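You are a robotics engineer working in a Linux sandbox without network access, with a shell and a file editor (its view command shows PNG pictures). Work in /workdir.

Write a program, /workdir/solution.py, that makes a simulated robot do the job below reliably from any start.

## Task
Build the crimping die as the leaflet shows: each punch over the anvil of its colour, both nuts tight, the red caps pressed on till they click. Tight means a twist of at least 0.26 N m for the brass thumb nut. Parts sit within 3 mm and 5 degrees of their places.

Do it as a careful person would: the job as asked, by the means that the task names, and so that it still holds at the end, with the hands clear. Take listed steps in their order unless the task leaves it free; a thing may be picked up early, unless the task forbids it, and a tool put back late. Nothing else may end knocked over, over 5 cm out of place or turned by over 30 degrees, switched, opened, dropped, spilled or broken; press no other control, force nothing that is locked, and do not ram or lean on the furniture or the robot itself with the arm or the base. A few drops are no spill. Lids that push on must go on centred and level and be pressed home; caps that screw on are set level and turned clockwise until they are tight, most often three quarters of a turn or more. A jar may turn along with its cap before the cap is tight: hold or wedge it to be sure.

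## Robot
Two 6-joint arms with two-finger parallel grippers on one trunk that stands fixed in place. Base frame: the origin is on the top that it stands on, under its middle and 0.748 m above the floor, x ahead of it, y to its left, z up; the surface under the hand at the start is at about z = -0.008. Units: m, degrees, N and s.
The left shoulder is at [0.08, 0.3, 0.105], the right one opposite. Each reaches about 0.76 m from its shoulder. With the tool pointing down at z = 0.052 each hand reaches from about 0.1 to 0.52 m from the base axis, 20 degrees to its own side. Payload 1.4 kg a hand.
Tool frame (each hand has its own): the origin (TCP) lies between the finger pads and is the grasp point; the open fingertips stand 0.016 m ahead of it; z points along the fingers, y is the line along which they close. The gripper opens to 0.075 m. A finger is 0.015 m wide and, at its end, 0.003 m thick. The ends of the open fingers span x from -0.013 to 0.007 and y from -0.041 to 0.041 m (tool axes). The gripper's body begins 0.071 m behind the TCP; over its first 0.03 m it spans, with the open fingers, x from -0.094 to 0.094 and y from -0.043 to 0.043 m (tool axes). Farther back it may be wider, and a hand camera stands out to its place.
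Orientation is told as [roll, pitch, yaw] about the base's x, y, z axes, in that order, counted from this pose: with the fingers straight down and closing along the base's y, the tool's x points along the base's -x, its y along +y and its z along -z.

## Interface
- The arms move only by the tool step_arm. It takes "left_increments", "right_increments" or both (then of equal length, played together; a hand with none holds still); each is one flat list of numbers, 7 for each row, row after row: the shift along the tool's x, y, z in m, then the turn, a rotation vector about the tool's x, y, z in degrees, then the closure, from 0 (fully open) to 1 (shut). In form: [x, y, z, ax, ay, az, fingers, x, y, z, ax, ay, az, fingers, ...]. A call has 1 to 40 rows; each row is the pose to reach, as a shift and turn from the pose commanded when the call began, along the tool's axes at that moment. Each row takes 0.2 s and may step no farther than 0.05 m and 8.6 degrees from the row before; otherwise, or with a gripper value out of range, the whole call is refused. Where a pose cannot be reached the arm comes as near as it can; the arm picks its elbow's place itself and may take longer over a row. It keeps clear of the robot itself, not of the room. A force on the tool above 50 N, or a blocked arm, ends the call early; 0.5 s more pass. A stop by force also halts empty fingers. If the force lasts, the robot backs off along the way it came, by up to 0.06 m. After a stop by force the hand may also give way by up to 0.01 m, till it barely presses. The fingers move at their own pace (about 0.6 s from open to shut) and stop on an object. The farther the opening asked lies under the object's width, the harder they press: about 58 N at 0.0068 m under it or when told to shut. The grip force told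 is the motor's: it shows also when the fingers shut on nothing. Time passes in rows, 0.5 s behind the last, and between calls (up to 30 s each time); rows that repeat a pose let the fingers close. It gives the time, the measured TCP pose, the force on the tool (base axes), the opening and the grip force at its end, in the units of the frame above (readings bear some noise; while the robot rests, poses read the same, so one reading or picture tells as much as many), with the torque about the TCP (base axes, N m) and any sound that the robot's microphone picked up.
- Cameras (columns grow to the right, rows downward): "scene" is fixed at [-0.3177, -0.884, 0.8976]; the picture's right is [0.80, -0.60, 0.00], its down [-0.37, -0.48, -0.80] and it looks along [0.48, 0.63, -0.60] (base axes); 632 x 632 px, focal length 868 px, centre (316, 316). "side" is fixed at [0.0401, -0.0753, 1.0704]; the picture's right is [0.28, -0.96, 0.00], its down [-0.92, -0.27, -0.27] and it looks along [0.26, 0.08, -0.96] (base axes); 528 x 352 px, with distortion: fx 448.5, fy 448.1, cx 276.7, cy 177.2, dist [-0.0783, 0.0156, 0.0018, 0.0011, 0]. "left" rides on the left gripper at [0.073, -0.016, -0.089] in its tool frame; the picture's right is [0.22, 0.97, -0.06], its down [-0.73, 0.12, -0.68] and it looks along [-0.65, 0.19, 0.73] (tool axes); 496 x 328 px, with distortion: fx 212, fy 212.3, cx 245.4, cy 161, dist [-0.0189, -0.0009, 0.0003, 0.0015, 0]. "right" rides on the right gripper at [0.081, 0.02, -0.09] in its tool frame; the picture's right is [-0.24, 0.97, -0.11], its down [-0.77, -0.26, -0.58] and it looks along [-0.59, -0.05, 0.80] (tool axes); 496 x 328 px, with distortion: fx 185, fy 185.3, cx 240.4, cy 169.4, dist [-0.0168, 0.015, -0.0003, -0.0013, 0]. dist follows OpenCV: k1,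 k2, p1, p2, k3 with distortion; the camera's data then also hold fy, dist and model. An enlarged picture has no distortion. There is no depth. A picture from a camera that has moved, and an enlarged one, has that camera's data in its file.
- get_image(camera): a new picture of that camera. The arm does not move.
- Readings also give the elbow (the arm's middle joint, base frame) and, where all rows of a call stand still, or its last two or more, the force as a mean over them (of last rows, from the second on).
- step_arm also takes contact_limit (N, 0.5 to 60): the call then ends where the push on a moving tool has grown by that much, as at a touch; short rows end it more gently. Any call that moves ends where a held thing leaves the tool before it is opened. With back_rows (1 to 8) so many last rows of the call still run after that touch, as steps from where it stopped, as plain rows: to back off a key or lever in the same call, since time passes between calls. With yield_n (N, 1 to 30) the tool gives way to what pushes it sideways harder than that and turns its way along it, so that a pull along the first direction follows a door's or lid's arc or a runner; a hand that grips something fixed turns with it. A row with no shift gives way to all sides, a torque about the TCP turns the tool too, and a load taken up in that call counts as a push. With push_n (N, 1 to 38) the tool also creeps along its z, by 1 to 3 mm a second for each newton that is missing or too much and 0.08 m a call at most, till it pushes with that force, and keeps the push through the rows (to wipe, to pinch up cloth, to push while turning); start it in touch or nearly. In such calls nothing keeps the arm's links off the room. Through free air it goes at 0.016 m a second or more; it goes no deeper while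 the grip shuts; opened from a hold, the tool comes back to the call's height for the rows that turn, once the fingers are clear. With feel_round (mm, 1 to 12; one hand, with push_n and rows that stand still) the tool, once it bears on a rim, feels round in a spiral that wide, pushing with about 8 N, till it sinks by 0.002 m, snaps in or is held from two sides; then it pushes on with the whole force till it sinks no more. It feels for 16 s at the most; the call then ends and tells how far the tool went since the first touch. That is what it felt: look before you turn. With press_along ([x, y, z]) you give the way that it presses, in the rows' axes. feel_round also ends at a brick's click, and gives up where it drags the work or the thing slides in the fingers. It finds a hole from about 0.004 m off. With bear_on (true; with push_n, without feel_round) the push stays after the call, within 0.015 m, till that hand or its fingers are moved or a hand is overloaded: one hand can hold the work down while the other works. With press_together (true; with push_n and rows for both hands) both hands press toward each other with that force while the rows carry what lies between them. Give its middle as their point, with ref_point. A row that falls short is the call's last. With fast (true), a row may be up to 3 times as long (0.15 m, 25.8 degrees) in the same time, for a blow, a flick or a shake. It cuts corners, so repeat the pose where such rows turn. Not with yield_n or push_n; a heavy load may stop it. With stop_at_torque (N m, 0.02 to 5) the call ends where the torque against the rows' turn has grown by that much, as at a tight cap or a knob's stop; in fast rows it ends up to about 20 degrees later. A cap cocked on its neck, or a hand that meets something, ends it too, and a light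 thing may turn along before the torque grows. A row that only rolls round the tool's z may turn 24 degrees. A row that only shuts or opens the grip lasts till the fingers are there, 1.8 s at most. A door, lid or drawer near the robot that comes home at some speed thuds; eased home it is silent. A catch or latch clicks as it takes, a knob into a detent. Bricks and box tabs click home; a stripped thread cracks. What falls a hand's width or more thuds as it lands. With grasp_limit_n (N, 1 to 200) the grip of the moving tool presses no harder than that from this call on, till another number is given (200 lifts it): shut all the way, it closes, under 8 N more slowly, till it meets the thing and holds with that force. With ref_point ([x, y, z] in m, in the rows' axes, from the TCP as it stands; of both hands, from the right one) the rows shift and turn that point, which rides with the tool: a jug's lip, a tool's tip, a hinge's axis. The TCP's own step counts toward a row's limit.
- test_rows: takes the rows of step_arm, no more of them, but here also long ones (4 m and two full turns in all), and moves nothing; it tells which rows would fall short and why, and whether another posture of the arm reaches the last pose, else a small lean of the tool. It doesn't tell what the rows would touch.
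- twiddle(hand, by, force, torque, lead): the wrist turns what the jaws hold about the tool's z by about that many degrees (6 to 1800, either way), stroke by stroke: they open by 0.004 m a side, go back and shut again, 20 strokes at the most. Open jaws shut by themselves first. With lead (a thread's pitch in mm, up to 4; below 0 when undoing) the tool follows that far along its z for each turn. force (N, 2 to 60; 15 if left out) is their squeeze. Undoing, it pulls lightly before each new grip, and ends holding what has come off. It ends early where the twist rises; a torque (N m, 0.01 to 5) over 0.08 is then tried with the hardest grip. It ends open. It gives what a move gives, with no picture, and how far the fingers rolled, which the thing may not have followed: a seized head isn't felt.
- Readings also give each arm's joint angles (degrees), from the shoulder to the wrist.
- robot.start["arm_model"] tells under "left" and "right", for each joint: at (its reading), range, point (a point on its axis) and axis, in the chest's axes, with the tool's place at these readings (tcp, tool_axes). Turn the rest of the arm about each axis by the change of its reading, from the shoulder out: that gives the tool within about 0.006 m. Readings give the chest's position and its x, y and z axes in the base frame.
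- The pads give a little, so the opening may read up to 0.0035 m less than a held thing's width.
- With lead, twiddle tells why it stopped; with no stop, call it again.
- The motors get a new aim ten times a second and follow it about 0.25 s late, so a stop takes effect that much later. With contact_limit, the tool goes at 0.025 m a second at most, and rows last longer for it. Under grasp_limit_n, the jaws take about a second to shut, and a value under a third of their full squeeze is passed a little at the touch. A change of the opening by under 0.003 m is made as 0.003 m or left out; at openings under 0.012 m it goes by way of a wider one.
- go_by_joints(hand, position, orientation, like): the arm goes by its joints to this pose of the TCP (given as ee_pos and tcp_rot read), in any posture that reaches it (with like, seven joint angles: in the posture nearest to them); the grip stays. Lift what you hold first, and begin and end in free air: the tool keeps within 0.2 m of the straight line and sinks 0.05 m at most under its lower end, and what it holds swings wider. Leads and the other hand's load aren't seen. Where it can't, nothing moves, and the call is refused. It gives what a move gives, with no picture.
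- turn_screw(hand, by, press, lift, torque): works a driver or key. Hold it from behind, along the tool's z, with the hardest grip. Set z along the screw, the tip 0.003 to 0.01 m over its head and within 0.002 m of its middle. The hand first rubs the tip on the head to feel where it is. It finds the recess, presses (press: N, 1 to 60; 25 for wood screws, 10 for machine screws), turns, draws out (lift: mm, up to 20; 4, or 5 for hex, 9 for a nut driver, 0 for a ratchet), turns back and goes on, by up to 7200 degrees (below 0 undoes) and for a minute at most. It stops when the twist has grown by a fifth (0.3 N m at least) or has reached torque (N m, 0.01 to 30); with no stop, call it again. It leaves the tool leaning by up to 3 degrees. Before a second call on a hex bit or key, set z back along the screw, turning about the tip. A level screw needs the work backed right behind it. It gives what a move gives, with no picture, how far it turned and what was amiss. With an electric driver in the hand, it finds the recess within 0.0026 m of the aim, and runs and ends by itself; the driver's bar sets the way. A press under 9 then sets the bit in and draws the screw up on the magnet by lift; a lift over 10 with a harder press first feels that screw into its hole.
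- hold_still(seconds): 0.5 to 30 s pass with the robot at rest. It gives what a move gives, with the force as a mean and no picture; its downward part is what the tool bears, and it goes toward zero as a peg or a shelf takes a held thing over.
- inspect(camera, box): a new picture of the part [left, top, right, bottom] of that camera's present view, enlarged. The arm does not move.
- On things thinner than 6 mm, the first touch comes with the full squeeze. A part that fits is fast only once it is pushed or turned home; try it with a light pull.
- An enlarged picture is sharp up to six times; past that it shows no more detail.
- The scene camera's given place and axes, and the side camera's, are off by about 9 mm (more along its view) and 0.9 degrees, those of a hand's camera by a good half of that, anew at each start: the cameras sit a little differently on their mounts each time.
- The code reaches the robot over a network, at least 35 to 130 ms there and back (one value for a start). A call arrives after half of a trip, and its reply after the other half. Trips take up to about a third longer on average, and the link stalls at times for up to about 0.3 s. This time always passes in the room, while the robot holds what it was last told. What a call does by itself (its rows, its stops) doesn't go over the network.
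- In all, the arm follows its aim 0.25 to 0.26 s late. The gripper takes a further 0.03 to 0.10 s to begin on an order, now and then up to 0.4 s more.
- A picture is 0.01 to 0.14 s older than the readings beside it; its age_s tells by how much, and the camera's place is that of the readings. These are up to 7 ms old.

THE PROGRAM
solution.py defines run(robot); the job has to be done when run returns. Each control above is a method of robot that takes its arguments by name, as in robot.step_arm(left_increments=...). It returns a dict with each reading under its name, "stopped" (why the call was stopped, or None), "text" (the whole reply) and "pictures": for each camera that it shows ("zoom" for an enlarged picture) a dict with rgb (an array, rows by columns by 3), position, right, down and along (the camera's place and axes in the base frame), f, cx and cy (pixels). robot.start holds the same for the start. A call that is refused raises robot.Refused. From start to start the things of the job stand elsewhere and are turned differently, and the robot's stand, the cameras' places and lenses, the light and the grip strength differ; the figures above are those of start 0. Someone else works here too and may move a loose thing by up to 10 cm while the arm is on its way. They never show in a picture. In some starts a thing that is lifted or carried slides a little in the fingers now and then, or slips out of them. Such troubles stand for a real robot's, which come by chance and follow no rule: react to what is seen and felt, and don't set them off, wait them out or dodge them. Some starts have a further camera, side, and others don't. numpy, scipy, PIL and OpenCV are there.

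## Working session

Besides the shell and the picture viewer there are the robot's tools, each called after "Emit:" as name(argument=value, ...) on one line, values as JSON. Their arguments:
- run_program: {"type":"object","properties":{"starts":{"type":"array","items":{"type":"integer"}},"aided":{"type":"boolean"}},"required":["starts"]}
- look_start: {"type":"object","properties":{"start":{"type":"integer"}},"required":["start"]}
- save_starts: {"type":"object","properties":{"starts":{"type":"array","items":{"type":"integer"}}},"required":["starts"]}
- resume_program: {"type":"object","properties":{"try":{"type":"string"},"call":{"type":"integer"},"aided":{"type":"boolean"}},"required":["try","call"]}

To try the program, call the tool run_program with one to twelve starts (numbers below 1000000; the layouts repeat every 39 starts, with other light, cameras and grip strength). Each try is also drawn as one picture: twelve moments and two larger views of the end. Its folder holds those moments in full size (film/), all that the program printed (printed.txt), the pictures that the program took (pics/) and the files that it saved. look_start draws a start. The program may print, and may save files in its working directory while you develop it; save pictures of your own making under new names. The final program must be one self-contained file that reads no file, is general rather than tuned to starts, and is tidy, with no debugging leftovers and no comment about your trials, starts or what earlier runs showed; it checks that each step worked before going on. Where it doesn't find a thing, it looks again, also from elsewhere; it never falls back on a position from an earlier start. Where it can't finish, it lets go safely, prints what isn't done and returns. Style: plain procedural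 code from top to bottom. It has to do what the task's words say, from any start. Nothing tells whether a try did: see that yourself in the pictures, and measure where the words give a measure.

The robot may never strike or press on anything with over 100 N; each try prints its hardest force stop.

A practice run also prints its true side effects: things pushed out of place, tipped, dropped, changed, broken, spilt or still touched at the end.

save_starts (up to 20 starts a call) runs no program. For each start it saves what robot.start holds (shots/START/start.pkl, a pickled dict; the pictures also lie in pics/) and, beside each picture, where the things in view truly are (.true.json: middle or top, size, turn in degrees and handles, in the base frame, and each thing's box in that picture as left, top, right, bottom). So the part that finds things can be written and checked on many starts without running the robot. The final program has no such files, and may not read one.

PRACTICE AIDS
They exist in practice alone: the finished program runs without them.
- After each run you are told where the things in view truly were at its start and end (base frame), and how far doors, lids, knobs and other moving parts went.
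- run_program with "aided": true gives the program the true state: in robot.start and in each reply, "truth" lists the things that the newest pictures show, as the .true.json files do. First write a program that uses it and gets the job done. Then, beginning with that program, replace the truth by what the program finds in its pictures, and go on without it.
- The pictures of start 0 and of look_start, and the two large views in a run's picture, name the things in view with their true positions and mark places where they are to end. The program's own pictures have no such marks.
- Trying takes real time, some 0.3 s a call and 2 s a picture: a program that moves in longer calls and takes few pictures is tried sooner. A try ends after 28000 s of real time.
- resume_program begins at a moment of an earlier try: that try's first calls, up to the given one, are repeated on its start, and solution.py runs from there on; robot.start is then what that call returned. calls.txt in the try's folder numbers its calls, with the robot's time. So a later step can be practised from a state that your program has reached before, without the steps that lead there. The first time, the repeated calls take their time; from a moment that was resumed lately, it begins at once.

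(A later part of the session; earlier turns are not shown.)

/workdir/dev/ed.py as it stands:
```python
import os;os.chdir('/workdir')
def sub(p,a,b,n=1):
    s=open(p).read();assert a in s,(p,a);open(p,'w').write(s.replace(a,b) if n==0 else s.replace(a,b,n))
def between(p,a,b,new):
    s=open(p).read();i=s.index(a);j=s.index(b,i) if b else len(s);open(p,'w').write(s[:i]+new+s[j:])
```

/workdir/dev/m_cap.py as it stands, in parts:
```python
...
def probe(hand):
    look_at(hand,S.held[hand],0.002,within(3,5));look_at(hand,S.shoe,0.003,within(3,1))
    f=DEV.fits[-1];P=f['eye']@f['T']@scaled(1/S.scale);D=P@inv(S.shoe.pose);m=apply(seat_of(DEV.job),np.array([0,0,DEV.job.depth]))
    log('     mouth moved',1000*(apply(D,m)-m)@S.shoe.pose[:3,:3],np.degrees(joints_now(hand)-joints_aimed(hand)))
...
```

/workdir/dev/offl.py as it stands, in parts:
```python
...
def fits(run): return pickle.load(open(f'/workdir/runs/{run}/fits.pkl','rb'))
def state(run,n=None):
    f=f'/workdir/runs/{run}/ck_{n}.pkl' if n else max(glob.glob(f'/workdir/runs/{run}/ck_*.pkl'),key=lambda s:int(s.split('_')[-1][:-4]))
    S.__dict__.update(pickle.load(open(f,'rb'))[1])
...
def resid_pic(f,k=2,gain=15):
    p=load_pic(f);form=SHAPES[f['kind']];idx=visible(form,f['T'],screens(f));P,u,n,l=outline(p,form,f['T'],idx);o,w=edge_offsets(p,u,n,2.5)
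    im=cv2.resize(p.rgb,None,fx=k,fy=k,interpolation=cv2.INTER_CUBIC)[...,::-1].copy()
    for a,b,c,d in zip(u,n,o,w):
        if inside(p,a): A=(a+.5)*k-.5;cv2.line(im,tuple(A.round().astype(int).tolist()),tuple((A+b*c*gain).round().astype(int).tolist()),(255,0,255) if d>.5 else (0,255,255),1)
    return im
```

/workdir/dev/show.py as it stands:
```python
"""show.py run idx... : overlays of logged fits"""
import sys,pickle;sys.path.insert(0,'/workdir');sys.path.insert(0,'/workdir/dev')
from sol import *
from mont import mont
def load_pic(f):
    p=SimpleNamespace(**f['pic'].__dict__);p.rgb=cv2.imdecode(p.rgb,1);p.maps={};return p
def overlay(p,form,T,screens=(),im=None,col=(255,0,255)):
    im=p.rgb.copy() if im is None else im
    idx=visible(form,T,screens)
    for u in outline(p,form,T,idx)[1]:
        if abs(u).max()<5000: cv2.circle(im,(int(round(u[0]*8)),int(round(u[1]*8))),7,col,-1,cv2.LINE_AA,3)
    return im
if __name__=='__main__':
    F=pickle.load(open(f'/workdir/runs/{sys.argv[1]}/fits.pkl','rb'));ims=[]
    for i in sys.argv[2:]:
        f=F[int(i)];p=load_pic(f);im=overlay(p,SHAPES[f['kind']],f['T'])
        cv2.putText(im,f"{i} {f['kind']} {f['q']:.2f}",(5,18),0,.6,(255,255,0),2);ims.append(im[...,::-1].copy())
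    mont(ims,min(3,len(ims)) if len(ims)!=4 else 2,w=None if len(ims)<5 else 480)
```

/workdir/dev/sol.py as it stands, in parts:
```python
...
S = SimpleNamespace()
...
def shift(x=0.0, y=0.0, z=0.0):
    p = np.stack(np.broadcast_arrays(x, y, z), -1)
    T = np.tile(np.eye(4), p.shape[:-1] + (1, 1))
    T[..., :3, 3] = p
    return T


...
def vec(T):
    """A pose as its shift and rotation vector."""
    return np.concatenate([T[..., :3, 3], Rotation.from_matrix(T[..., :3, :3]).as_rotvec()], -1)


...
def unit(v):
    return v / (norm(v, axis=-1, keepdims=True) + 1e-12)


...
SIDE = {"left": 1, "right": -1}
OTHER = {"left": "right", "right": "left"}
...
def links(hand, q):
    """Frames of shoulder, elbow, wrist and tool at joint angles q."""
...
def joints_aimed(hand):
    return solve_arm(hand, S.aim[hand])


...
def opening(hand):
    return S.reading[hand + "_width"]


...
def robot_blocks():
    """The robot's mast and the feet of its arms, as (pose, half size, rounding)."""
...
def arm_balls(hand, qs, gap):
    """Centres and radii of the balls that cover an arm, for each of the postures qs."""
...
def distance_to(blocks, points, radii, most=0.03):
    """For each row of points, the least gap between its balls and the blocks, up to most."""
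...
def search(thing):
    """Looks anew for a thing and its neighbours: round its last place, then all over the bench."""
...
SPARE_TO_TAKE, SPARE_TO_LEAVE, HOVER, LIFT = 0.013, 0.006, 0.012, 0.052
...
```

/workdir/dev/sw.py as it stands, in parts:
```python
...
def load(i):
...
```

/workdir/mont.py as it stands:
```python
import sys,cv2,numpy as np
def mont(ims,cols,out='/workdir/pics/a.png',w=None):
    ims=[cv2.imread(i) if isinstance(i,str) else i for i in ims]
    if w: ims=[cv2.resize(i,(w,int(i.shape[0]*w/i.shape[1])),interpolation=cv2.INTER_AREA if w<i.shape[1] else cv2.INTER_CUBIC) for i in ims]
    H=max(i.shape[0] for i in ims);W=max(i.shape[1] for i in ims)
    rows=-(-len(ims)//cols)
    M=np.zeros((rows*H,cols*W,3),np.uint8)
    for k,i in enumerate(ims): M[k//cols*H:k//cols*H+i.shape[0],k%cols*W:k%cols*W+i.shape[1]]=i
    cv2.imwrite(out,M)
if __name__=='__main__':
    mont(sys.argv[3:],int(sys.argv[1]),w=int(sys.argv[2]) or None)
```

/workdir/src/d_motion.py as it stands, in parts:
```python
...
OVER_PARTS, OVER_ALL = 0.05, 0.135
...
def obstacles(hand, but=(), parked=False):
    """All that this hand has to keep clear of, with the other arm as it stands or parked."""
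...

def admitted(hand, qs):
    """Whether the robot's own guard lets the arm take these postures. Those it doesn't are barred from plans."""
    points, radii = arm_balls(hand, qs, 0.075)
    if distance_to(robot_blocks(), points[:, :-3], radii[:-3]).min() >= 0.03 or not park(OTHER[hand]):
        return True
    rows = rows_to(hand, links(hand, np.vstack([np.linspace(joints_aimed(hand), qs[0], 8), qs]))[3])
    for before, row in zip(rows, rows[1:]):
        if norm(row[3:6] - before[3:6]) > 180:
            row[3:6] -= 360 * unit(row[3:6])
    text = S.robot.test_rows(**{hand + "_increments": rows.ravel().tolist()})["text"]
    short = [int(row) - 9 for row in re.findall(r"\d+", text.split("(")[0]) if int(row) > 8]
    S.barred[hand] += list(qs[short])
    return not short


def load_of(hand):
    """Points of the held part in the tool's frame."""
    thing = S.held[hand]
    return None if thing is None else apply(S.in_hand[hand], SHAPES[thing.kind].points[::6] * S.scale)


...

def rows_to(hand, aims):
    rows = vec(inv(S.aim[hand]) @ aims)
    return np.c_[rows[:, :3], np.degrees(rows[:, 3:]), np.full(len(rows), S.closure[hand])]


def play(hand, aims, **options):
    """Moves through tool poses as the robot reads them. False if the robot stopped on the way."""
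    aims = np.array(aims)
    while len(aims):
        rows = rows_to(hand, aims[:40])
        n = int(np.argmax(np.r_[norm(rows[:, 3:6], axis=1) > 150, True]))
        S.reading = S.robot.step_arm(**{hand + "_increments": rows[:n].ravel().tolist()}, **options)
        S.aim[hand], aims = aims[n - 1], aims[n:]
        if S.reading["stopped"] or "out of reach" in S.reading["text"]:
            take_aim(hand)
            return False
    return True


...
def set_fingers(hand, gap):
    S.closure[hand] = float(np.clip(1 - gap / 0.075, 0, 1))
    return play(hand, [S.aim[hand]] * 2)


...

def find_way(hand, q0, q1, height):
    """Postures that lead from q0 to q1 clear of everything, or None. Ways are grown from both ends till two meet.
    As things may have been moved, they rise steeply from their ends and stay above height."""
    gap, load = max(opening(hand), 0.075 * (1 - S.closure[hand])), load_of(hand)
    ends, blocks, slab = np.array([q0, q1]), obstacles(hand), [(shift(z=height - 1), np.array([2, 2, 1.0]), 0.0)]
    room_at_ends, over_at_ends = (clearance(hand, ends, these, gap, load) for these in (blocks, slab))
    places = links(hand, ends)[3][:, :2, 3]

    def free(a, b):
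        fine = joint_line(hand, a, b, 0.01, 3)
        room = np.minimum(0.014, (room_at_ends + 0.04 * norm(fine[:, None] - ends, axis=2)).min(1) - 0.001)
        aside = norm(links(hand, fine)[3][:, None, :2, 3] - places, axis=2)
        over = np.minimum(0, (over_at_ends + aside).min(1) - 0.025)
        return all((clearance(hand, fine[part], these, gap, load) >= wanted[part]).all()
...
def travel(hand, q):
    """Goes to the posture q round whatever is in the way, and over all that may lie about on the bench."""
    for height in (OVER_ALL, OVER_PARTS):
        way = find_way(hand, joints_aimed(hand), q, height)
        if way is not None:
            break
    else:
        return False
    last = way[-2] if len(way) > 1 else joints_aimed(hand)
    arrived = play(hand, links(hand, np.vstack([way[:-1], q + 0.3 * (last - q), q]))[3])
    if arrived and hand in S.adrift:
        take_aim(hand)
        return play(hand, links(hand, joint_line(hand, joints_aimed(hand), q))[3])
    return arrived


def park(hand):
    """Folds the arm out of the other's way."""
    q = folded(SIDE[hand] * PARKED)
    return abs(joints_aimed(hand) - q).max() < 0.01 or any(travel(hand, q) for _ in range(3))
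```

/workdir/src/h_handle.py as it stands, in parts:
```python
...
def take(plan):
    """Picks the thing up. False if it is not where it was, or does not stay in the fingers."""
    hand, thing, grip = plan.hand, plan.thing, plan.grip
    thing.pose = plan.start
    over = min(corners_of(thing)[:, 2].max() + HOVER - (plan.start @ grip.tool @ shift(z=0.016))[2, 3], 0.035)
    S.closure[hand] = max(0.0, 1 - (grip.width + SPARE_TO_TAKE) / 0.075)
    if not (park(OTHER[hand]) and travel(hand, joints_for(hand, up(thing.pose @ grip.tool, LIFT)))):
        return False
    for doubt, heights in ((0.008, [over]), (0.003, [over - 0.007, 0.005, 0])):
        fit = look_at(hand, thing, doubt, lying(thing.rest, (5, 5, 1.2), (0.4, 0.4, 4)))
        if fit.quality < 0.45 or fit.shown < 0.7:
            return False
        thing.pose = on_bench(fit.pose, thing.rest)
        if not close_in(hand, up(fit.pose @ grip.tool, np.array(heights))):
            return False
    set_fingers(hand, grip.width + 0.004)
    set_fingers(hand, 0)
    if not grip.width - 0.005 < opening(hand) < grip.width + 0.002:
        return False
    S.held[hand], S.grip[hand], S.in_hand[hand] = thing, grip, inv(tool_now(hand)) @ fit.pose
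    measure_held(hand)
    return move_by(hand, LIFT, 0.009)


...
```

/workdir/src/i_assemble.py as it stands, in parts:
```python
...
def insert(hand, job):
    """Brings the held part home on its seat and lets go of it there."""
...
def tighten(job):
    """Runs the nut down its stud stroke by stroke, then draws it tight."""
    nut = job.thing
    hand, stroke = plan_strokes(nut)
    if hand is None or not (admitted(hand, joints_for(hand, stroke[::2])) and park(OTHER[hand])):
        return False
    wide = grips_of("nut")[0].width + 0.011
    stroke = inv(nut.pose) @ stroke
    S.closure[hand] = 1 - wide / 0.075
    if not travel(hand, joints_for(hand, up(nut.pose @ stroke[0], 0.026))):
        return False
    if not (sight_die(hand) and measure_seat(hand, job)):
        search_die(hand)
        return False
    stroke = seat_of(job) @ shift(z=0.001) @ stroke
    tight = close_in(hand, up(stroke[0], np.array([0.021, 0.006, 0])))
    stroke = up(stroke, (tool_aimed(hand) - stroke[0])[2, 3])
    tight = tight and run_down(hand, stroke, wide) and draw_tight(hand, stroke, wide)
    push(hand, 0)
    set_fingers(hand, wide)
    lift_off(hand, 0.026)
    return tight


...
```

Emit:
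run_program(starts=[16,17], aided=true)

```text
start 16: the program ran to its end; ended at 22 s after 140 calls; force stops 0; side effects: none; picture: runs/040_start16/film.png
truly, at the start (base frame, m): die shoe middle [0.206, -0.04, 0.047], turned 96.0 degrees; black anvil middle [0.112, 0.026, 0.013], turned -142.0 degrees; black punch middle [0.207, -0.25, 0.017], turned 23.0 degrees; gold anvil middle [0.254, 0.29, 0.013], turned -6.0 degrees; gold punch middle [0.267, -0.243, 0.017], turned 72.0 degrees; white terminal guide middle [-0.032, -0.219, 0.005], turned 77.0 degrees; stop collar middle [0.292, 0.136, 0.006], turned -134.0 degrees; green die spring middle [0.354, 0.153, 0.014], turned -170.0 degrees; stop collar middle [0.314, -0.351, 0.006], turned -7.0 degrees; green die spring middle [0.148, 0.248, 0.014], turned -81.0 degrees; blue punch plate middle [0.332, -0.015, 0.018], turned -59.0 degrees; clamp bridge middle [-0.038, 0.137, 0.011], turned 100.0 degrees; brass thumb nut middle [0.233, -0.195, 0.005], turned -61.0 degrees; red pillar cap middle [0.133, -0.411, 0.003], turned -102.0 degrees; brass thumb nut middle [0.25, 0.195, 0.005], turned 117.0 degrees; red pillar cap middle [0.126, -0.034, 0.003], turned -113.0 degrees
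truly, at the end (base frame, m): die shoe middle [0.206, -0.04, 0.047], turned 96.0 degrees; black anvil middle [0.112, 0.026, 0.013], turned -142.0 degrees; black punch middle [0.207, -0.25, 0.017], turned 23.0 degrees; gold anvil middle [0.254, 0.29, 0.013], turned -6.0 degrees; gold punch middle [0.267, -0.243, 0.017], turned 72.0 degrees; white terminal guide middle [-0.032, -0.219, 0.005], turned 77.0 degrees; stop collar middle [0.292, 0.136, 0.006], turned -134.0 degrees; green die spring middle [0.354, 0.153, 0.014], turned -170.0 degrees; stop collar middle [0.314, -0.351, 0.006], turned -7.0 degrees; green die spring middle [0.148, 0.248, 0.014], turned -81.0 degrees; blue punch plate middle [0.332, -0.015, 0.018], turned -59.0 degrees; clamp bridge middle [-0.038, 0.137, 0.011], turned 100.0 degrees; brass thumb nut middle [0.233, -0.195, 0.005], turned -61.0 degrees; red pillar cap middle [0.133, -0.411, 0.003], turned -102.0 degrees; brass thumb nut middle [0.25, 0.195, 0.005], turned 117.0 degrees; red pillar cap middle [0.126, -0.034, 0.003], turned -113.0 degrees
134 27.00730872154236

start 17: the program ran to its end; ended at 18 s after 124 calls; force stops 0; side effects: none; picture: runs/040_start17/film.png
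truly, at the start (base frame, m): die shoe middle [0.004, -0.468, 0.043], turned 9.0 degrees; black anvil middle [0.282, 0.045, 0.009], turned 77.0 degrees; black punch middle [0.402, -0.273, 0.014], turned -173.0 degrees; gold anvil middle [0.027, 0.088, 0.009], turned 142.0 degrees; gold punch middle [0.253, -0.478, 0.014], turned 72.0 degrees; white terminal guide middle [0.509, -0.45, 0.002], turned -23.0 degrees; stop collar middle [0.221, -0.356, 0.002], turned 124.0 degrees; green die spring middle [0.369, -0.085, 0.01], turned 90.0 degrees; stop collar middle [0.216, -0.224, 0.002], turned 161.0 degrees; green die spring middle [0.309, 0.001, 0.01], turned -79.0 degrees; blue punch plate middle [0.306, -0.316, 0.014], turned -73.0 degrees; clamp bridge middle [0.36, 0.088, 0.007], turned 125.0 degrees; brass thumb nut middle [0.307, -0.607, 0.002], turned -21.0 degrees; red pillar cap middle [0.261, -0.552, 0.0], turned -35.0 degrees; brass thumb nut middle [0.292, 0.123, 0.002], turned 109.0 degrees; red pillar cap middle [0.091, -0.091, 0.0], turned 44.0 degrees
truly, at the end (base frame, m): die shoe middle [0.004, -0.468, 0.043], turned 9.0 degrees; black anvil middle [0.282, 0.045, 0.009], turned 77.0 degrees; black punch middle [0.402, -0.273, 0.014], turned -173.0 degrees; gold anvil middle [0.027, 0.088, 0.009], turned 142.0 degrees; gold punch middle [0.253, -0.478, 0.014], turned 72.0 degrees; white terminal guide middle [0.509, -0.45, 0.002], turned -23.0 degrees; stop collar middle [0.221, -0.356, 0.002], turned 124.0 degrees; green die spring middle [0.369, -0.085, 0.01], turned 90.0 degrees; stop collar middle [0.216, -0.224, 0.002], turned 161.0 degrees; green die spring middle [0.309, 0.001, 0.01], turned -79.0 degrees; blue punch plate middle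 [0.306, -0.316, 0.014], turned -73.0 degrees; clamp bridge middle [0.36, 0.088, 0.007], turned 125.0 degrees; brass thumb nut middle [0.307, -0.607, 0.002], turned -21.0 degrees; red pillar cap middle [0.261, -0.552, 0.0], turned -35.0 degrees; brass thumb nut middle [0.292, 0.123, 0.002], turned 109.0 degrees; red pillar cap middle [0.091, -0.091, 0.0], turned 44.0 degrees
118 22.978863954544067
```

```bash
cd /workdir && cat > dev/pr.py <<'E'
from offl import *
import collections
for n in (16,17):
    out=pickle.load(open(f'/workdir/runs/040_start{n}/probe.pkl','rb'));print(n,len(out))
    rows=collections.defaultdict(dict)
    for o in out:
        m=re.search(r'\(row (\d+): (.*?);',o['text'])
        rows[o['hand'],o['az'],o['off'],o['side']][o['lean']]=('OK' if 'short' not in o['text'] else m[1]+('' if 'body' in m[2] else '?'))+'/%d'%(o['c'].min()*1000)
    for k,v in rows.items(): print('%-24s'%str(k).replace(' ',''),' '.join('%-7s'%v.get(l,'.') for l in range(-40,41,10)))
E
cd dev; python3 pr.py
```

```text
16 134
('left',180,-18,-14)     .       .       .       .       .       .       .       6/-46   6/-48  
('left',180,-18,0)       .       .       .       .       .       .       .       7?/-19  7?/-20 
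('left',180,-18,14)      .       .       .       .       .       .       .       7?/-21  7?/-16 
('left',180,0,-14)       .       .       .       .       .       .       6/-46   6/-39   5/-47  
('left',180,0,0)         .       .       .       .       .       .       7?/-21  7?/-14  7/-19  
('left',180,0,14)        .       .       .       .       .       .       7?/-21  7?/-16  7?/-7  
('left',180,18,-14)      .       .       .       .       .       .       6/-46   6/-45   5/-46  
('left',180,18,0)        .       .       .       .       .       .       8?/-19  8?/-16  7/-19  
('left',180,18,14)       .       .       .       .       .       .       7?/-16  7?/-7   8?/-6  
('left',90,0,-14)        5/-45   5/-66   5/-81   5/-68   5/-48   6/-28   7?/-12  7?/-19  7?/-17 
('left',270,0,14)        8?/-44  7?/-49  6/-39   5/-38   5/-34   6/-30   5/-30   5/-49   5/-70  
('right',0,-18,-14)      9/-27   9/-16   9/-10   9/-7    9/-6    9/-13   .       .       .      
('right',0,-18,0)        7/-39   10/-21  11/4    9/4     9/4     9/3     .       .       .      
('right',0,-18,14)       6/-30   6/-5    OK/0    OK/0    OK/0    11/0    .       .       .      
('right',0,0,-14)        10/-39  10/-30  10/-8   9/-8    9/-5    9/-3    .       .       .      
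('right',0,0,0)          5/-57   7/-40   12/-8   12/4    11/4    9/4     9/4     .       .      
('right',0,0,14)         6/-49   6/-25   7/0     OK/0    OK/0    OK/0    .       .       .      
('right',0,18,-14)       7/-46   11/-42  11/-16  11/-4   11/-5   9/-4    9/-3    .       .      
('right',0,18,0)         6/-76   6/-48   9/-27   12/0    12/4    12/4    10/4    .       .      
('right',0,18,14)        5/-67   6/-44   7/-14   OK/0    OK/0    OK/0    OK/0    .       .      
('right',180,-18,-14)    .       .       .       .       .       .       10/0    .       .      
('right',180,-18,0)      9/0     .       .       .       .       .       9/-1    .       .      
('right',180,-18,14)     8/-20   8/-21   .       .       .       9/-21   .       .       .      
('right',180,0,0)        .       .       .       .       .       9/-1    .       .       .      
('right',180,0,14)       8/-21   8/-21   .       .       .       .       .       .       .      
('right',180,18,-14)     .       .       .       .       .       11/0    .       .       .      
('right',180,18,0)       .       .       .       .       .       4?/-1   .       .       .      
('right',180,18,14)      8/-21   .       .       .       9/-21   .       .       .       .      
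('right',90,0,-14)       OK/-8   OK/-3   OK/-4   14/-12  11/-22  11/-25  10/-23  9/-22   9/-16  
('right',90,0,0)         .       .       .       11/-33  9/-47   9/-53   9/-50   .       .      
('right',270,0,-14)      7/-68   .       .       .       .       .       .       .       .      
('right',270,0,0)        8/-50   8/-49   8/-49   .       .       .       .       .       .      
('right',270,0,14)       8/-44   8/-35   8/-39   9/-38   .       .       .       .       .      
17 118
('left',0,0,-14)         12/2    12/7    4/7     5/6     11/7    .       .       .       .      
('left',0,0,0)           11/6    11/6    11/6    4/1     11/-17  11/-26  .       .       .      
('left',0,0,14)          10/2    10/1    10/-3   4/-10   5/-45   6/-68   .       .       .      
('left',180,0,-14)       8/-31   8/-33   8/-33   8/-33   9/-34   9/-48   8/-68   7/-43   7/-15  
('left',180,0,0)         9/-14   9/-13   10/-14  10/-14  10/-14  11/-14  11/-23  11/-12  11/-1  
('left',180,0,14)        11/-1   11/-1   11/-1   11/0    11/0    12/0    12/2    12/6    12/7   
('left',90,0,-14)        5/-44   6/-50   6/-60   6/-44   7/-50   9/-27   OK/-7   14/-15  9/-37  
('left',90,0,0)          5/-72   6/-82   6/-68   7/-50   8/-61   11/-31  OK/-13  OK/-9   12/-11 
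('left',90,0,14)         .       6/-63   6/-58   7/-51   8/-40   9/-30   14/-19  OK/-8   OK/4   
('left',270,0,-14)       10/-7   11/-3   13/0    .       .       .       .       .       .      
('left',270,0,0)         9/-18   .       .       .       .       .       .       .       .      
('right',0,0,-14)        .       .       .       .       8?/5    8?/4    8?/1    OK/0    OK/-1  
('right',0,0,0)          .       .       .       5/-25   6/-10   8?/-6   OK/-12  OK/-14  OK/-14 
('right',0,0,14)         .       5/-70   5/-56   5/-50   6/-36   6/-21   6/-29   13/-33  12/-33 
('right',180,0,14)       OK/-1   OK/-1   OK/-1   .       .       .       .       .       .      
('right',90,0,-14)       5/-42   5/-60   6/-80   .       .       .       .       .       .      
('right',270,0,-14)      .       9?/-3   14/-4   OK/-29  8/-48   8/-40   8/-40   8/-41   6/-42  
('right',270,0,0)        .       .       .       7/-12   7/-24   7/-17   7/-15   6/-22   5/-46  
('right',270,0,14)       .       .       .       .       7/2     7/-1    6/-17   5/-38   5/-60  
```

```bash
cd /workdir && cat > dev/pr.py <<'E'
from offl import *
names=['mfoot','mbrack','tube','Lplate','Lbase','Lsh','Rplate','Rbase','Rsh']
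for n in (16,17):
    out=pickle.load(open(f'/workdir/runs/040_start{n}/probe.pkl','rb'));state(f'039_start{n}')
    print(n,{h:np.r_[S.errors[h][:3]*1000,np.degrees(S.errors[h][3:11])].round(1) for h in SIDE})
    for o in out:
        m=re.search(r'\(row (\d+): (.*?);',o['text']);ok='short' not in o['text']
        if (ok or (int(m[1])>9 and o['c'].min()>0)) and o['off']==0:
            q=o['qs'] if ok else o['qs'][int(m[1])-9:][:1]
            P,r=arm_balls(o['hand'],q,min(.075,(o['w']+13)/1000));s=''
            for b,nm in zip(robot_blocks(),names):
                d=distance_to([b],P.reshape(-1,1,3),np.zeros(1),1).reshape(len(q),-1)-r
                k=np.unravel_index(d.argmin(),d.shape)
                if d.min()<.02: s+=' %s %d(b%d)'%(nm,d.min()*1000,k[1]-len(r))
            print(o['hand'],o['az'],o['side'],o['lean'],'OK' if ok else m[1],np.degrees(q[-1]).round().astype(int),s)
E
cd dev; python3 pr.py; ls /workdir/dev
```

```text
16 {'left': array([ 6.9,  1.7, -5. ,  0.2, -1.4,  0.2,  0.5,  0.1,  3.1, -0.5,  0.2]), 'right': array([-6.9, -1.7, -2.4, -0.3, -1.1,  0. ,  0.1, -0.1, -0.5,  0.7,  1.5])}
right 0 0 -10 12 [116 -17 142  62   6 -40]  mfoot -50(b-8) mbrack -50(b-8) tube -50(b-8) Lplate -50(b-8) Lbase -50(b-8) Lsh -50(b-8) Rplate -50(b-8) Rbase -50(b-8) Rsh -50(b-8)
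right 0 0 0 11 [123 -27 143  64   0 -48]  mfoot -50(b-8) mbrack -50(b-8) tube -50(b-8) Lplate -50(b-8) Lbase -50(b-8) Lsh -50(b-8) Rplate -50(b-8) Rbase -50(b-8) Rsh -50(b-8)
right 0 14 -10 OK [125  -5 138  63  -2 -49]  mfoot -50(b-8) mbrack -50(b-8) tube -50(b-8) Lplate -50(b-8) Lbase -50(b-8) Lsh -50(b-8) Rplate -50(b-8) Rbase -50(b-8) Rsh -50(b-8)
right 0 14 0 OK [132 -12 141  61  -8 -58]  mfoot -50(b-8) mbrack -50(b-8) tube -50(b-8) Lplate -50(b-8) Lbase -50(b-8) Lsh -50(b-8) Rplate -50(b-8) Rbase -50(b-8) Rsh -50(b-8)
right 0 14 10 OK [141 -17 143  62 -15 -68]  mfoot -50(b-8) mbrack -50(b-8) tube -50(b-8) Lplate -50(b-8) Lbase -50(b-8) Lsh -50(b-8) Rplate -50(b-8) Rbase -50(b-8) Rsh -50(b-8)
right 90 -14 -40 OK [145  25 121  75  -1  15]  mfoot -50(b-8) mbrack -50(b-8) tube -50(b-8) Lplate -50(b-8) Lbase -50(b-8) Lsh -50(b-8) Rplate -50(b-8) Rbase -50(b-8) Rsh -50(b-8)
right 90 -14 -30 OK [143  16 126  70   1  19]  mfoot -50(b-8) mbrack -50(b-8) tube -50(b-8) Lplate -50(b-8) Lbase -50(b-8) Lsh -50(b-8) Rplate -50(b-8) Rbase -50(b-8) Rsh -50(b-8)
right 90 -14 -20 OK [141   6 131  66   4  23]  mfoot -50(b-8) mbrack -50(b-8) tube -50(b-8) Lplate -50(b-8) Lbase -50(b-8) Lsh -50(b-8) Rplate -50(b-8) Rbase -50(b-8) Rsh -50(b-8)
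17 {'left': array([-5.4,  0.1,  0.9,  0.2, -0.9,  0.2,  0.2, -0.1,  0.1,  0.3, -0. ]), 'right': array([ 5.4, -0.1, -0.1,  0. , -0.5, -0.4, -0.3,  0.4,  1.7,  1.8,  1.2])}
left 0 -14 -40 12 [-143  -18  158   34   41  -82]  mfoot -50(b-8) mbrack -50(b-8) tube -50(b-8) Lplate -50(b-8) Lbase -50(b-8) Lsh -50(b-8) Rplate -50(b-8) Rbase -50(b-8) Rsh -50(b-8)
left 0 -14 -30 12 [-136  -26  156   37   30  -89]  mfoot -50(b-8) mbrack -50(b-8) tube -50(b-8) Lplate -50(b-8) Lbase -50(b-8) Lsh -50(b-8) Rplate -50(b-8) Rbase -50(b-8) Rsh -50(b-8)
left 0 -14 0 11 [-105  -29  145   50   -7 -112]  mfoot -50(b-8) mbrack -50(b-8) tube -50(b-8) Lplate -50(b-8) Lbase -50(b-8) Lsh -50(b-8) Rplate -50(b-8) Rbase -50(b-8) Rsh -50(b-8)
left 0 0 -40 11 [-141   -5  144   51   38  -74]  mfoot -50(b-8) mbrack -50(b-8) tube -50(b-8) Lplate -50(b-8) Lbase -50(b-8) Lsh -50(b-8) Rplate -50(b-8) Rbase -50(b-8) Rsh -50(b-8)
left 0 0 -30 11 [-135  -12  143   52   29  -82]  mfoot -50(b-8) mbrack -50(b-8) tube -50(b-8) Lplate -50(b-8) Lbase -50(b-8) Lsh -50(b-8) Rplate -50(b-8) Rbase -50(b-8) Rsh -50(b-8)
left 0 0 -20 11 [-127  -16  141   53   19  -91]  mfoot -50(b-8) mbrack -50(b-8) tube -50(b-8) Lplate -50(b-8) Lbase -50(b-8) Lsh -50(b-8) Rplate -50(b-8) Rbase -50(b-8) Rsh -50(b-8)
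left 0 14 -40 10 [-138    7  130   66   35  -68]  mfoot -50(b-8) mbrack -50(b-8) tube -50(b-8) Lplate -50(b-8) Lbase -50(b-8) Lsh -50(b-8) Rplate -50(b-8) Rbase -50(b-8) Rsh -50(b-8)
left 0 14 -30 10 [-133    1  129   66   27  -77]  mfoot -50(b-8) mbrack -50(b-8) tube -50(b-8) Lplate -50(b-8) Lbase -50(b-8) Lsh -50(b-8) Rplate -50(b-8) Rbase -50(b-8) Rsh -50(b-8)
left 180 14 10 12 [-89 -22 143  41  -3  50]  mfoot -50(b-8) mbrack -50(b-8) tube -50(b-8) Lplate -50(b-8) Lbase -50(b-8) Lsh -50(b-8) Rplate -50(b-8) Rbase -50(b-8) Rsh -50(b-8)
left 180 14 20 12 [-97 -28 147  38   8  55]  mfoot -50(b-8) mbrack -50(b-8) tube -50(b-8) Lplate -50(b-8) Lbase -50(b-8) Lsh -50(b-8) Rplate -50(b-8) Rbase -50(b-8) Rsh -50(b-8)
left 180 14 30 12 [-106  -33  150   36   20   60]  mfoot -50(b-8) mbrack -50(b-8) tube -50(b-8) Lplate -50(b-8) Lbase -50(b-8) Lsh -50(b-8) Rplate -50(b-8) Rbase -50(b-8) Rsh -50(b-8)
left 180 14 40 12 [-117  -35  153   34   34   66]  mfoot -50(b-8) mbrack -50(b-8) tube -50(b-8) Lplate -50(b-8) Lbase -50(b-8) Lsh -50(b-8) Rplate -50(b-8) Rbase -50(b-8) Rsh -50(b-8)
left 90 -14 20 OK [-108  -24  148   31    6  -19]  mfoot -50(b-8) mbrack -50(b-8) tube -50(b-8) Lplate -50(b-8) Lbase -50(b-8) Lsh -50(b-8) Rplate -50(b-8) Rbase -50(b-8) Rsh -50(b-8)
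left 90 0 20 OK [-96 -18 142  37 -12 -30]  mfoot -50(b-8) mbrack -50(b-8) tube -50(b-8) Lplate -50(b-8) Lbase -50(b-8) Lsh -50(b-8) Rplate -50(b-8) Rbase -50(b-8) Rsh -50(b-8)
left 90 0 30 OK [-91 -26 150  31 -19 -33]  mfoot -50(b-8) mbrack -50(b-8) tube -50(b-8) Lplate -50(b-8) Lbase -50(b-8) Lsh -50(b-8) Rplate -50(b-8) Rbase -50(b-8) Rsh -50(b-8)
left 90 14 30 OK [-82 -14 142  40 -33 -47]  mfoot -50(b-8) mbrack -50(b-8) tube -50(b-8) Lplate -50(b-8) Lbase -50(b-8) Lsh -50(b-8) Rplate -50(b-8) Rbase -50(b-8) Rsh -50(b-8)
left 90 14 40 OK [-75 -18 148  36 -41 -53]  mfoot -50(b-8) mbrack -50(b-8) tube -50(b-8) Lplate -50(b-8) Lbase -50(b-8) Lsh -50(b-8) Rplate -50(b-8) Rbase -50(b-8) Rsh -50(b-8)
right 0 -14 30 OK [88 29 93 51 31 56]  mfoot -50(b-8) mbrack -50(b-8) tube -50(b-8) Lplate -50(b-8) Lbase -50(b-8) Lsh -50(b-8) Rplate -50(b-8) Rbase -50(b-8) Rsh -50(b-8)
right 0 -14 40 OK [ 84  25 100  42  40  58]  mfoot -50(b-8) mbrack -50(b-8) tube -50(b-8) Lplate -50(b-8) Lbase -50(b-8) Lsh -50(b-8) Rplate -50(b-8) Rbase -50(b-8) Rsh -50(b-8)
right 0 0 20 OK [95 23 99 41 13 44]  mfoot -50(b-8) mbrack -50(b-8) tube -50(b-8) Lplate -50(b-8) Lbase -50(b-8) Lsh -50(b-8) Rplate -50(b-8) Rbase -50(b-8) Rsh -50(b-8)
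right 0 0 30 OK [ 91  18 108  31  22  46]  mfoot -50(b-8) mbrack -50(b-8) tube -50(b-8) Lplate -50(b-8) Lbase -50(b-8) Lsh -50(b-8) Rplate -50(b-8) Rbase -50(b-8) Rsh -50(b-8)
right 0 0 40 OK [ 87  14 116  21  30  46]  mfoot -50(b-8) mbrack -50(b-8) tube -50(b-8) Lplate -50(b-8) Lbase -50(b-8) Lsh -50(b-8) Rplate -50(b-8) Rbase -50(b-8) Rsh -50(b-8)
right 180 14 -40 OK [  75   28  112   37   41 -109]  mfoot -50(b-8) mbrack -50(b-8) tube -50(b-8) Lplate -50(b-8) Lbase -50(b-8) Lsh -50(b-8) Rplate -50(b-8) Rbase -50(b-8) Rsh -50(b-8)
right 180 14 -30 OK [  78   27  107   45   32 -112]  mfoot -50(b-8) mbrack -50(b-8) tube -50(b-8) Lplate -50(b-8) Lbase -50(b-8) Lsh -50(b-8) Rplate -50(b-8) Rbase -50(b-8) Rsh -50(b-8)
right 180 14 -20 OK [  81   27  101   53   23 -117]  mfoot -50(b-8) mbrack -50(b-8) tube -50(b-8) Lplate -50(b-8) Lbase -50(b-8) Lsh -50(b-8) Rplate -50(b-8) Rbase -50(b-8) Rsh -50(b-8)
right 270 -14 -10 OK [ 86  37  82  59  16 -36]  mfoot -50(b-8) mbrack -50(b-8) tube -50(b-8) Lplate -50(b-8) Lbase -50(b-8) Lsh -50(b-8) Rplate -50(b-8) Rbase -50(b-8) Rsh -50(b-8)
__pycache__
ba.py
brief.sh
cal.py
cover.py
det.py
dry.py
ed.py
geo.py
harness.py
kin.py
leaf.py
m_asm.py
m_asm2.py
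m_cap.py
m_fric.py
m_full.py
m_nut.py
m_self.py
m_sweep.py
m_t.py
m_views.py
mot.py
nuts.py
obs.pkl
offl.py
pecks.py
pl.py
pr.py
qs.py
rests.py
right.py
self.py
self2.py
show.py
sol.py
sw.py
t1.py
t10.py
t11.py
t2.py
t3.py
t4.py
t5.py
t6.py
t7.py
t8.py
t9.py
vis.py
wide.py
zones.py
```

```bash
cd /workdir/dev && sed -i 's/np.zeros(1),1)/np.zeros(1),1.)/; s/if d.min()<.02:/if d.min()<.025:/; s/np.degrees(q\[-1\]).round().astype(int),s)/s,"" if ok else re.search(r"short by (\\S+)",o["text"])[1])/' pr.py && python3 pr.py | cut -c1-110 | tail -n +2
```

```text
right 0 0 -10 12  tube 19(b-9) Rbase 13(b-114) Rsh -17(b-1) 0.009
right 0 0 0 11  Rbase 18(b-162) Rsh -22(b-1) 0.006
right 0 14 -10 OK  Rsh -15(b-1) 
right 0 14 0 OK  Rsh -17(b-1) 
right 0 14 10 OK  Rsh -19(b-1) 
right 90 -14 -40 OK  Rsh -22(b-1) 
right 90 -14 -30 OK  Rsh -17(b-1) 
right 90 -14 -20 OK  Rsh -15(b-1) 
17 {'left': array([-5.4,  0.1,  0.9,  0.2, -0.9,  0.2,  0.2, -0.1,  0.1,  0.3, -0. ]), 'right': array([ 5.4, -
left 0 -14 -40 12  mfoot 7(b-308) mbrack 19(b-308) Lbase 18(b-36) Lsh -14(b-1) 0.01
left 0 -14 -30 12  mfoot 7(b-308) mbrack 19(b-308) Lbase 19(b-41) Lsh -18(b-1) 0.011
left 0 -14 0 11  mfoot 7(b-308) mbrack 15(b-88) Lsh -20(b-1) 0.005
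left 0 0 -40 11  mfoot 6(b-308) mbrack 18(b-308) Lsh -11(b-1) 0.01
left 0 0 -30 11  mfoot 6(b-308) mbrack 18(b-308) Lsh -12(b-1) 0.011
left 0 0 -20 11  mfoot 7(b-308) mbrack 18(b-120) Lsh -13(b-1) 0.012
left 0 14 -40 10  mfoot 6(b-280) mbrack 17(b-172) Lsh -11(b-1) 0.007
left 0 14 -30 10  mfoot 5(b-264) mbrack 13(b-148) Lsh -11(b-1) 0.007
left 180 14 10 12  mfoot 2(b-198) mbrack 7(b-70) Lsh -16(b-1) 0.012
left 180 14 20 12  mfoot 4(b-226) mbrack 9(b-98) Lsh -20(b-1) 0.01
left 180 14 30 12  mfoot 6(b-226) mbrack 12(b-94) Lsh -23(b-1) 0.009
left 180 14 40 12  mfoot 7(b-302) mbrack 17(b-126) Lsh -24(b-1) 0.009
left 90 -14 20 OK  mfoot 0(b-176) mbrack -7(b-92) tube -6(b-52) Lbase 7(b-17) Lsh -19(b-1) 
left 90 0 20 OK  mfoot -4(b-176) mbrack -13(b-92) tube -12(b-52) Lbase 13(b-17) Lsh -16(b-1) 
left 90 0 30 OK  mfoot 3(b-176) mbrack 0(b-92) tube 6(b-52) Lbase -9(b-17) Lsh -21(b-1) 
left 90 14 30 OK  mfoot -1(b-176) mbrack -8(b-56) tube 2(b-53) Lbase 12(b-17) Lsh -14(b-1) 
left 90 14 40 OK  mfoot 5(b-176) mbrack 4(b-52) tube 20(b-52) Lbase 13(b-17) Lsh -16(b-1) 
right 0 -14 30 OK  mfoot 0(b-148) mbrack 7(b-22) tube 22(b-22) Rsh -21(b-1) 
right 0 -14 40 OK  mfoot -1(b-148) mbrack 7(b-27) tube 22(b-80) Rsh -19(b-1) 
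right 0 0 20 OK  mfoot -6(b-172) mbrack -12(b-22) tube 3(b-22) Rsh -18(b-1) 
right 0 0 30 OK  mfoot -8(b-172) mbrack -14(b-22) tube 0(b-22) Rsh -15(b-1) 
right 0 0 40 OK  mfoot -11(b-148) mbrack -14(b-27) tube 1(b-27) Rsh -14(b-1) 
right 180 14 -40 OK  mfoot -1(b-146) mbrack 7(b-90) tube 23(b-90) Rsh -20(b-1) 
right 180 14 -30 OK  mfoot -1(b-142) mbrack 7(b-86) tube 22(b-86) Rsh -20(b-1) 
right 180 14 -20 OK  mfoot -1(b-138) mbrack 7(b-26) tube 23(b-82) Rsh -20(b-1) 
right 270 -14 -10 OK  mfoot 15(b-310) mbrack 16(b-17) tube -29(b-17) Lbase 13(b-52) Rsh -27(b-1) 
```

```bash
cd /workdir && python3 - <<'E'
import sys;sys.path.insert(0,'dev')
from ed import *
between('src/d_motion.py','def admitted','def load_of','''def admitted(hand, qs, gap):
    """Whether the robot's own guard lets the arm go through these postures. Where it doesn't is barred from plans."""
    points, radii = arm_balls(hand, qs, 0.075)
    if distance_to(robot_blocks(), points[:, :-3], radii[:-3]).min() >= 0.03 or not park(OTHER[hand]):
        return True
    way, short = find_way(hand, joints_aimed(hand), qs[0], gap, OVER_PARTS), [0]
    if way is not None:
        way = way[::len(way) // (40 - len(qs)) + 1]
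        rows = rows_to(hand, links(hand, np.vstack([way, qs]))[3], closure_for(gap))
        for before, row in zip(rows, rows[1:]):
            if norm(row[3:6] - before[3:6]) > 180:
                row[3:6] -= 360 * unit(row[3:6])
        text = S.robot.test_rows(**{hand + "_increments": rows.ravel().tolist()})["text"]
        short = [max(int(row) - len(way) - 1, 0) for row in re.findall(r"\\d+", text.split("(")[0])]
    S.barred[hand] += list(qs[short[:1]])
    return not short


''')
sub('src/d_motion.py','''def rows_to(hand, aims):
    rows = vec(inv(S.aim[hand]) @ aims)
    return np.c_[rows[:, :3], np.degrees(rows[:, 3:]), np.full(len(rows), S.closure[hand])]
''','''def closure_for(gap):
    return float(np.clip(1 - gap / 0.075, 0, 1))


def rows_to(hand, aims, closure):
    rows = vec(inv(S.aim[hand]) @ aims)
    return np.c_[rows[:, :3], np.degrees(rows[:, 3:]), np.full(len(rows), closure)]
''')
sub('src/d_motion.py','rows_to(hand, aims[:40])','rows_to(hand, aims[:40], S.closure[hand])')
sub('src/d_motion.py','S.closure[hand] = float(np.clip(1 - gap / 0.075, 0, 1))','S.closure[hand] = closure_for(gap)')
sub('src/d_motion.py','def find_way(hand, q0, q1, height):','def find_way(hand, q0, q1, gap, height):')
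sub('src/d_motion.py','''    gap, load = max(opening(hand), 0.075 * (1 - S.closure[hand])), load_of(hand)
    ends, blocks, slab = np.array([q0, q1]), obstacles(hand), [(shift(z=height - 1), np.array([2, 2, 1.0]), 0.0)]
''','''    ends, load = np.array([q0, q1]), load_of(hand)
    blocks, slab = obstacles(hand), [(shift(z=height - 1), np.array([2, 2, 1.0]), 0.0)]
''')
sub('src/d_motion.py','way = find_way(hand, joints_aimed(hand), q, height)','way = find_way(hand, joints_aimed(hand), q, max(opening(hand), 0.075 * (1 - S.closure[hand])), height)')
sub('src/h_handle.py','S.closure[hand] = max(0.0, 1 - (grip.width + SPARE_TO_TAKE) / 0.075)','S.closure[hand] = closure_for(grip.width + SPARE_TO_TAKE)')
sub('src/i_assemble.py','S.closure[hand] = 1 - wide / 0.075','S.closure[hand] = closure_for(wide)')
E
grep -n "find_way\|admitted\|rows_to\|grip.tool" src/*.py | cut -c1-170; cat src/e_calibrate.py | sed -n 1,164p | grep -n "def " 
```

```text
src/d_motion.py:98:def admitted(hand, qs, gap):
src/d_motion.py:103:    way, short = find_way(hand, joints_aimed(hand), qs[0], gap, OVER_PARTS), [0]
src/d_motion.py:106:        rows = rows_to(hand, links(hand, np.vstack([way, qs]))[3], closure_for(gap))
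src/d_motion.py:128:def rows_to(hand, aims, closure):
src/d_motion.py:137:        rows = rows_to(hand, aims[:40], S.closure[hand])
src/d_motion.py:210:def find_way(hand, q0, q1, gap, height):
src/d_motion.py:251:        way = find_way(hand, joints_aimed(hand), q, max(opening(hand), 0.075 * (1 - S.closure[hand])), height)
src/g_plan.py:83:                start, take = easiest(hand, starts, grip.tool, LIFT, grip.width + SPARE_TO_TAKE, blocks)
src/g_plan.py:85:                    goal, leave = easiest(hand, goals @ grip.rest, grip.tool, rise, grip.width + SPARE_TO_LEAVE, blocks)
src/g_plan.py:89:        if plan is None or all(admitted(plan.hand, descent(plan.hand, pose @ plan.grip.tool, by)[:, 0])
src/h_handle.py:29:    over = min(corners_of(thing)[:, 2].max() + HOVER - (plan.start @ grip.tool @ shift(z=0.016))[2, 3], 0.035)
src/h_handle.py:31:    if not (park(OTHER[hand]) and travel(hand, joints_for(hand, up(thing.pose @ grip.tool, LIFT)))):
src/h_handle.py:38:        if not close_in(hand, up(fit.pose @ grip.tool, np.array(heights))):
src/i_assemble.py:104:        if admitted(hand, qs) and travel(hand, qs[-1]):
src/i_assemble.py:223:            tools = nut.pose @ turn(2, -np.arange(count) * 2 * np.pi / count) @ grip.tool
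src/i_assemble.py:243:    if hand is None or not (admitted(hand, joints_for(hand, stroke[::2])) and park(OTHER[hand])):
src/j_run.py:52:            S.barred[plan.hand].append(joints_for(plan.hand, plan.start @ plan.grip.tool))
5:def note_sighting(pic, fit, mark):
14:def adjust():
19:    def misses(x):
43:def postures_seeing(hand, point, near, far, count=6000):
57:def go_to_see(hand, point, qs):
67:def fit_mark(pic, kind, pose, doubt):
78:def sight_mark(hand, rolls):
98:def sight_fingers(hand):
110:def same_way(pose, other):
115:def face_pins(fits):
126:def calibrate_on(mark, first_fits, near):
146:def calibrate(pictures):
```

```bash
cd /workdir && awk '/JOB spring/{p=1} /SETDOWN/{p=0} p' runs/039_start15/log.txt | cut -c1-100 | head -36; grep -B9 -A3 "FAILED enter" runs/039_start18/log.txt | cut -c1-100 | head -30
```

```text
400 JOB spring(334,85,97) right cost 0.9 width 26.9 lean 0 [  51.   44.   65.   69.    1. -103.]
403   fit#45 spring q 0.85 shown 1.00 [ 1.09 -0.35  0.22  0.06 -0.04  1.06]
405   fit#46 spring q 0.89 shown 1.00 [-0.07 -0.37  0.78  0.11 -0.02  1.05]
411   fit#47 spring held q 0.88 shown 0.74 [ 0.02  0.16  0.01  0.02 -0.25  0.06]
412   width 0.0254 51.7
414   fit#48 shoe q 0.83 shown 0.52 [ 0.48 -0.52  0.45 -0.14 -0.03 -0.26]
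415   fit#49 spring held q 0.79 shown 0.74 [ 0.22  0.52 -1.26 -0.69 -0.23  0.  ]
416    at [-0.07  0.13 72.14] lag -1.6 [2.3, 1.6, 0.3] 0.0254
417   fit#50 spring held q 0.83 shown 0.74 [ 0.32 -0.12  0.07 -0.05 -0.45 -0.01]
418   fit#51 shoe q 0.78 shown 0.58 [-0.24  0.3  -0.26 -0.12  0.    0.05]
419   fit#52 shoe q 0.97 shown 0.14 [-0.29  0.1   0.24  0.07  0.06  0.01]
420    at [-0.38 -0.03 66.85] lag -0.5 [1.0, 1.1, -0.4] 0.0254
421    at [ 0.12 -0.56 65.82] lag -0.7 [0.7, 2.7, 1.1] 0.0254
422    at [ 0.65 -0.24 57.3 ] lag -0.7 [0.4, 0.6, 0.0] 0.0254
427    at [ 1.2  -0.92 -0.66] lag 2.7 [2.0, 2.8, 2.5] 0.0254
430   fit#53 spring q 0.87 shown 0.66 [ 0.69 -0.43 -0.44  0.12  0.31 -0.23]
430 CHECKPOINT before spring
430 JOB spring(502,315,146) left cost 1.1 width 26.9 lean 14 [ 2. 40. 72. 59.  1. -4.]
433   fit#54 spring q 0.89 shown 1.00 [ 1.06 -4.19  1.39  0.01 -0.07  0.7 ]
435   fit#55 spring q 0.85 shown 1.00 [ 0.05  2.47 -0.6  -0.67  0.24  0.9 ]
441   fit#56 spring held q 0.71 shown 0.76 [ 0.2   0.28  0.56  3.34 -0.65 -0.03]
442   width 0.0254 51.8
444   fit#57 shoe q 0.80 shown 0.60 [ 1.37 -0.26 -0.62  0.06 -0.05  0.2 ]
445   fit#58 spring held q 0.72 shown 0.75 [ 0.18  0.52 -0.11  0.67 -0.72  0.02]
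446    at [-0.31 -0.16 73.16] lag -0.6 [-1.3, 0.6, -1.4] 0.0254
447   fit#59 spring held q 0.67 shown 0.75 [ 0.16 -0.25  0.17 -0.06 -0.6   0.04]
448   fit#60 shoe q 0.80 shown 0.59 [-0.45  0.21 -0.4   0.05  0.    0.01]
449   fit#61 shoe q 0.92 shown 0.09 [-0.03  0.02  0.12 -0.01  0.03 -0.01]
450    at [ 1.22 -0.73 65.52] lag -0.8 [1.7, -2.0, 0.3] 0.0254
451    at [ 0.5  -0.57 65.6 ] lag -0.9 [3.1, -1.9, 2.0] 0.0254
452    at [ 0.43 -0.18 58.75] lag 0.7 [0.1, -0.1, 0.7] 0.0254
456    at [-0.03  0.54 30.46] lag 9.4 [1.8, -1.2, 6.9] 0.0254
456   FAILED enter
457    at [ 0.64 -0.41 30.39] lag -0.1 [-0.5, -0.9, -0.2] 0.0254
460   fit#62 shoe q 0.77 shown 0.60 [ 0.63 -0.29  0.02  0.01 -0.07  0.01]
461   fit#63 spring held q 0.70 shown 0.75 [ 0.17  0.13 -0.1   0.04 -0.71  0.03]
658    at [-0.88  1.26 85.97] lag -2.4 [-1.7, 0.3, -2.1] 0.0235
659   fit#42 collar held q 0.84 shown 0.90 [ 0.07 -0.52  0.53 -1.7  -0.03  0.  ]
660   fit#43 shoe q 0.95 shown 0.43 [-0.12  0.74  0.37 -0.14 -0.03  0.09]
661   fit#44 shoe q 0.61 shown 0.03 [-0.03 -0.09 -0.12  0.    0.02 -0.01]
662    at [ 0.38  0.85 83.31] lag 0.5 [1.1, -0.2, 0.4] 0.0235
663    at [ 1.06 -0.33 81.37] lag 0.8 [5.1, -1.6, 0.9] 0.0235
664    at [ 1.06 -1.41 74.78] lag 3.2 [0.5, -0.6, 1.1] 0.0235
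665    at [ 0.36 -0.54 72.82] lag 1.2 [-0.1, 0.1, 0.0] 0.0235
667    at [ 1.87 -1.62 65.94] lag 10.3 [4.1, -0.6, 4.1] 0.0235
667   FAILED enter
668    at [ 1.24 -1.73 66.08] lag 0.1 [-1.6, 0.7, 0.0] 0.0235
671   fit#45 shoe q 0.95 shown 0.43 [-0.25  1.33 -0.07  0.03  0.04  0.04]
672   fit#46 collar held q 0.62 shown 0.89 [-0.06  0.03  0.94 -0.87 -0.33 -0.03]
673    at [-0.18  1.41 87.16] lag -1.2 [-3.9, 2.9, -1.1] 0.0235
674   fit#47 collar held q 0.66 shown 0.87 [-0.14  0.9  -0.36  2.92 -0.07 -0.02]
675   fit#48 shoe q 0.95 shown 0.49 [ 0.02 -1.59  0.55 -0.18  0.08 -0.18]
676   fit#49 shoe q 0.74 shown 0.07 [ 0.21 -0.06 -0.05  0.01  0.02 -0.01]
677    at [-0.21 -0.32 81.43] lag -0.2 [1.1, -0.3, 0.8] 0.0235
678    at [ 0.14 -0.68 81.67] lag 0.8 [0.3, 0.2, 0.7] 0.0235
679    at [-0.07  1.09 71.71] lag -0.0 [0.2, -0.6, 0.9] 0.0235
681    at [ 1.3   0.01 63.73] lag 7.9 [1.8, -0.3, 2.8] 0.0235
681   FAILED enter
682    at [ 0.38  0.17 64.06] lag 0.3 [-1.3, 0.6, -0.3] 0.0235
685   fit#50 shoe q 0.94 shown 0.40 [-0.62  0.46  0.21  0.04 -0.04  0.09]
686   fit#51 collar held q 0.93 shown 0.85 [ 0.05  0.32  0.16  2.28  0.05 -0.03]
```

```bash
cd /workdir && awk '/JOB collar\(57/{p=1} /^662/{p=0} p' runs/039_start18/log.txt | cut -c1-100; cd dev; python3 - <<'E'
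from offl import *
state('039_start18');F=fits('039_start18');ims=[resid_pic(F[i],2) for i in (39,42,46,51)]
state('039_start15');F=fits('039_start15');ims+=[resid_pic(F[i],2) for i in (50,59)]
mont(ims,2,w=760)
E
```

```text
642 JOB collar(577,215,56) left cost 11.1 width 24.8 lean 36 [  5.  44.  84.  35. -33. 116.]
645   fit#37 collar q 0.82 shown 1.00 [-1.4   0.26 -4.82 -0.03  0.   -0.3 ]
647   fit#38 collar q 0.82 shown 1.00 [ 1.54  1.82 -3.42 -0.08  0.04  0.64]
653   fit#39 collar held q 0.73 shown 0.82 [ 0.06 -1.26  1.22 -2.91 -0.01 -0.04]
654   width 0.0235 55.9
656   fit#40 shoe q 0.94 shown 0.43 [-0.72 -2.71 -0.11 -0.09  0.05 -0.21]
657   fit#41 collar held q 0.89 shown 0.87 [ 0.08 -1.19  2.46 -2.72 -0.01 -0.  ]
658    at [-0.88  1.26 85.97] lag -2.4 [-1.7, 0.3, -2.1] 0.0235
659   fit#42 collar held q 0.84 shown 0.90 [ 0.07 -0.52  0.53 -1.7  -0.03  0.  ]
660   fit#43 shoe q 0.95 shown 0.43 [-0.12  0.74  0.37 -0.14 -0.03  0.09]
661   fit#44 shoe q 0.61 shown 0.03 [-0.03 -0.09 -0.12  0.    0.02 -0.01]
```

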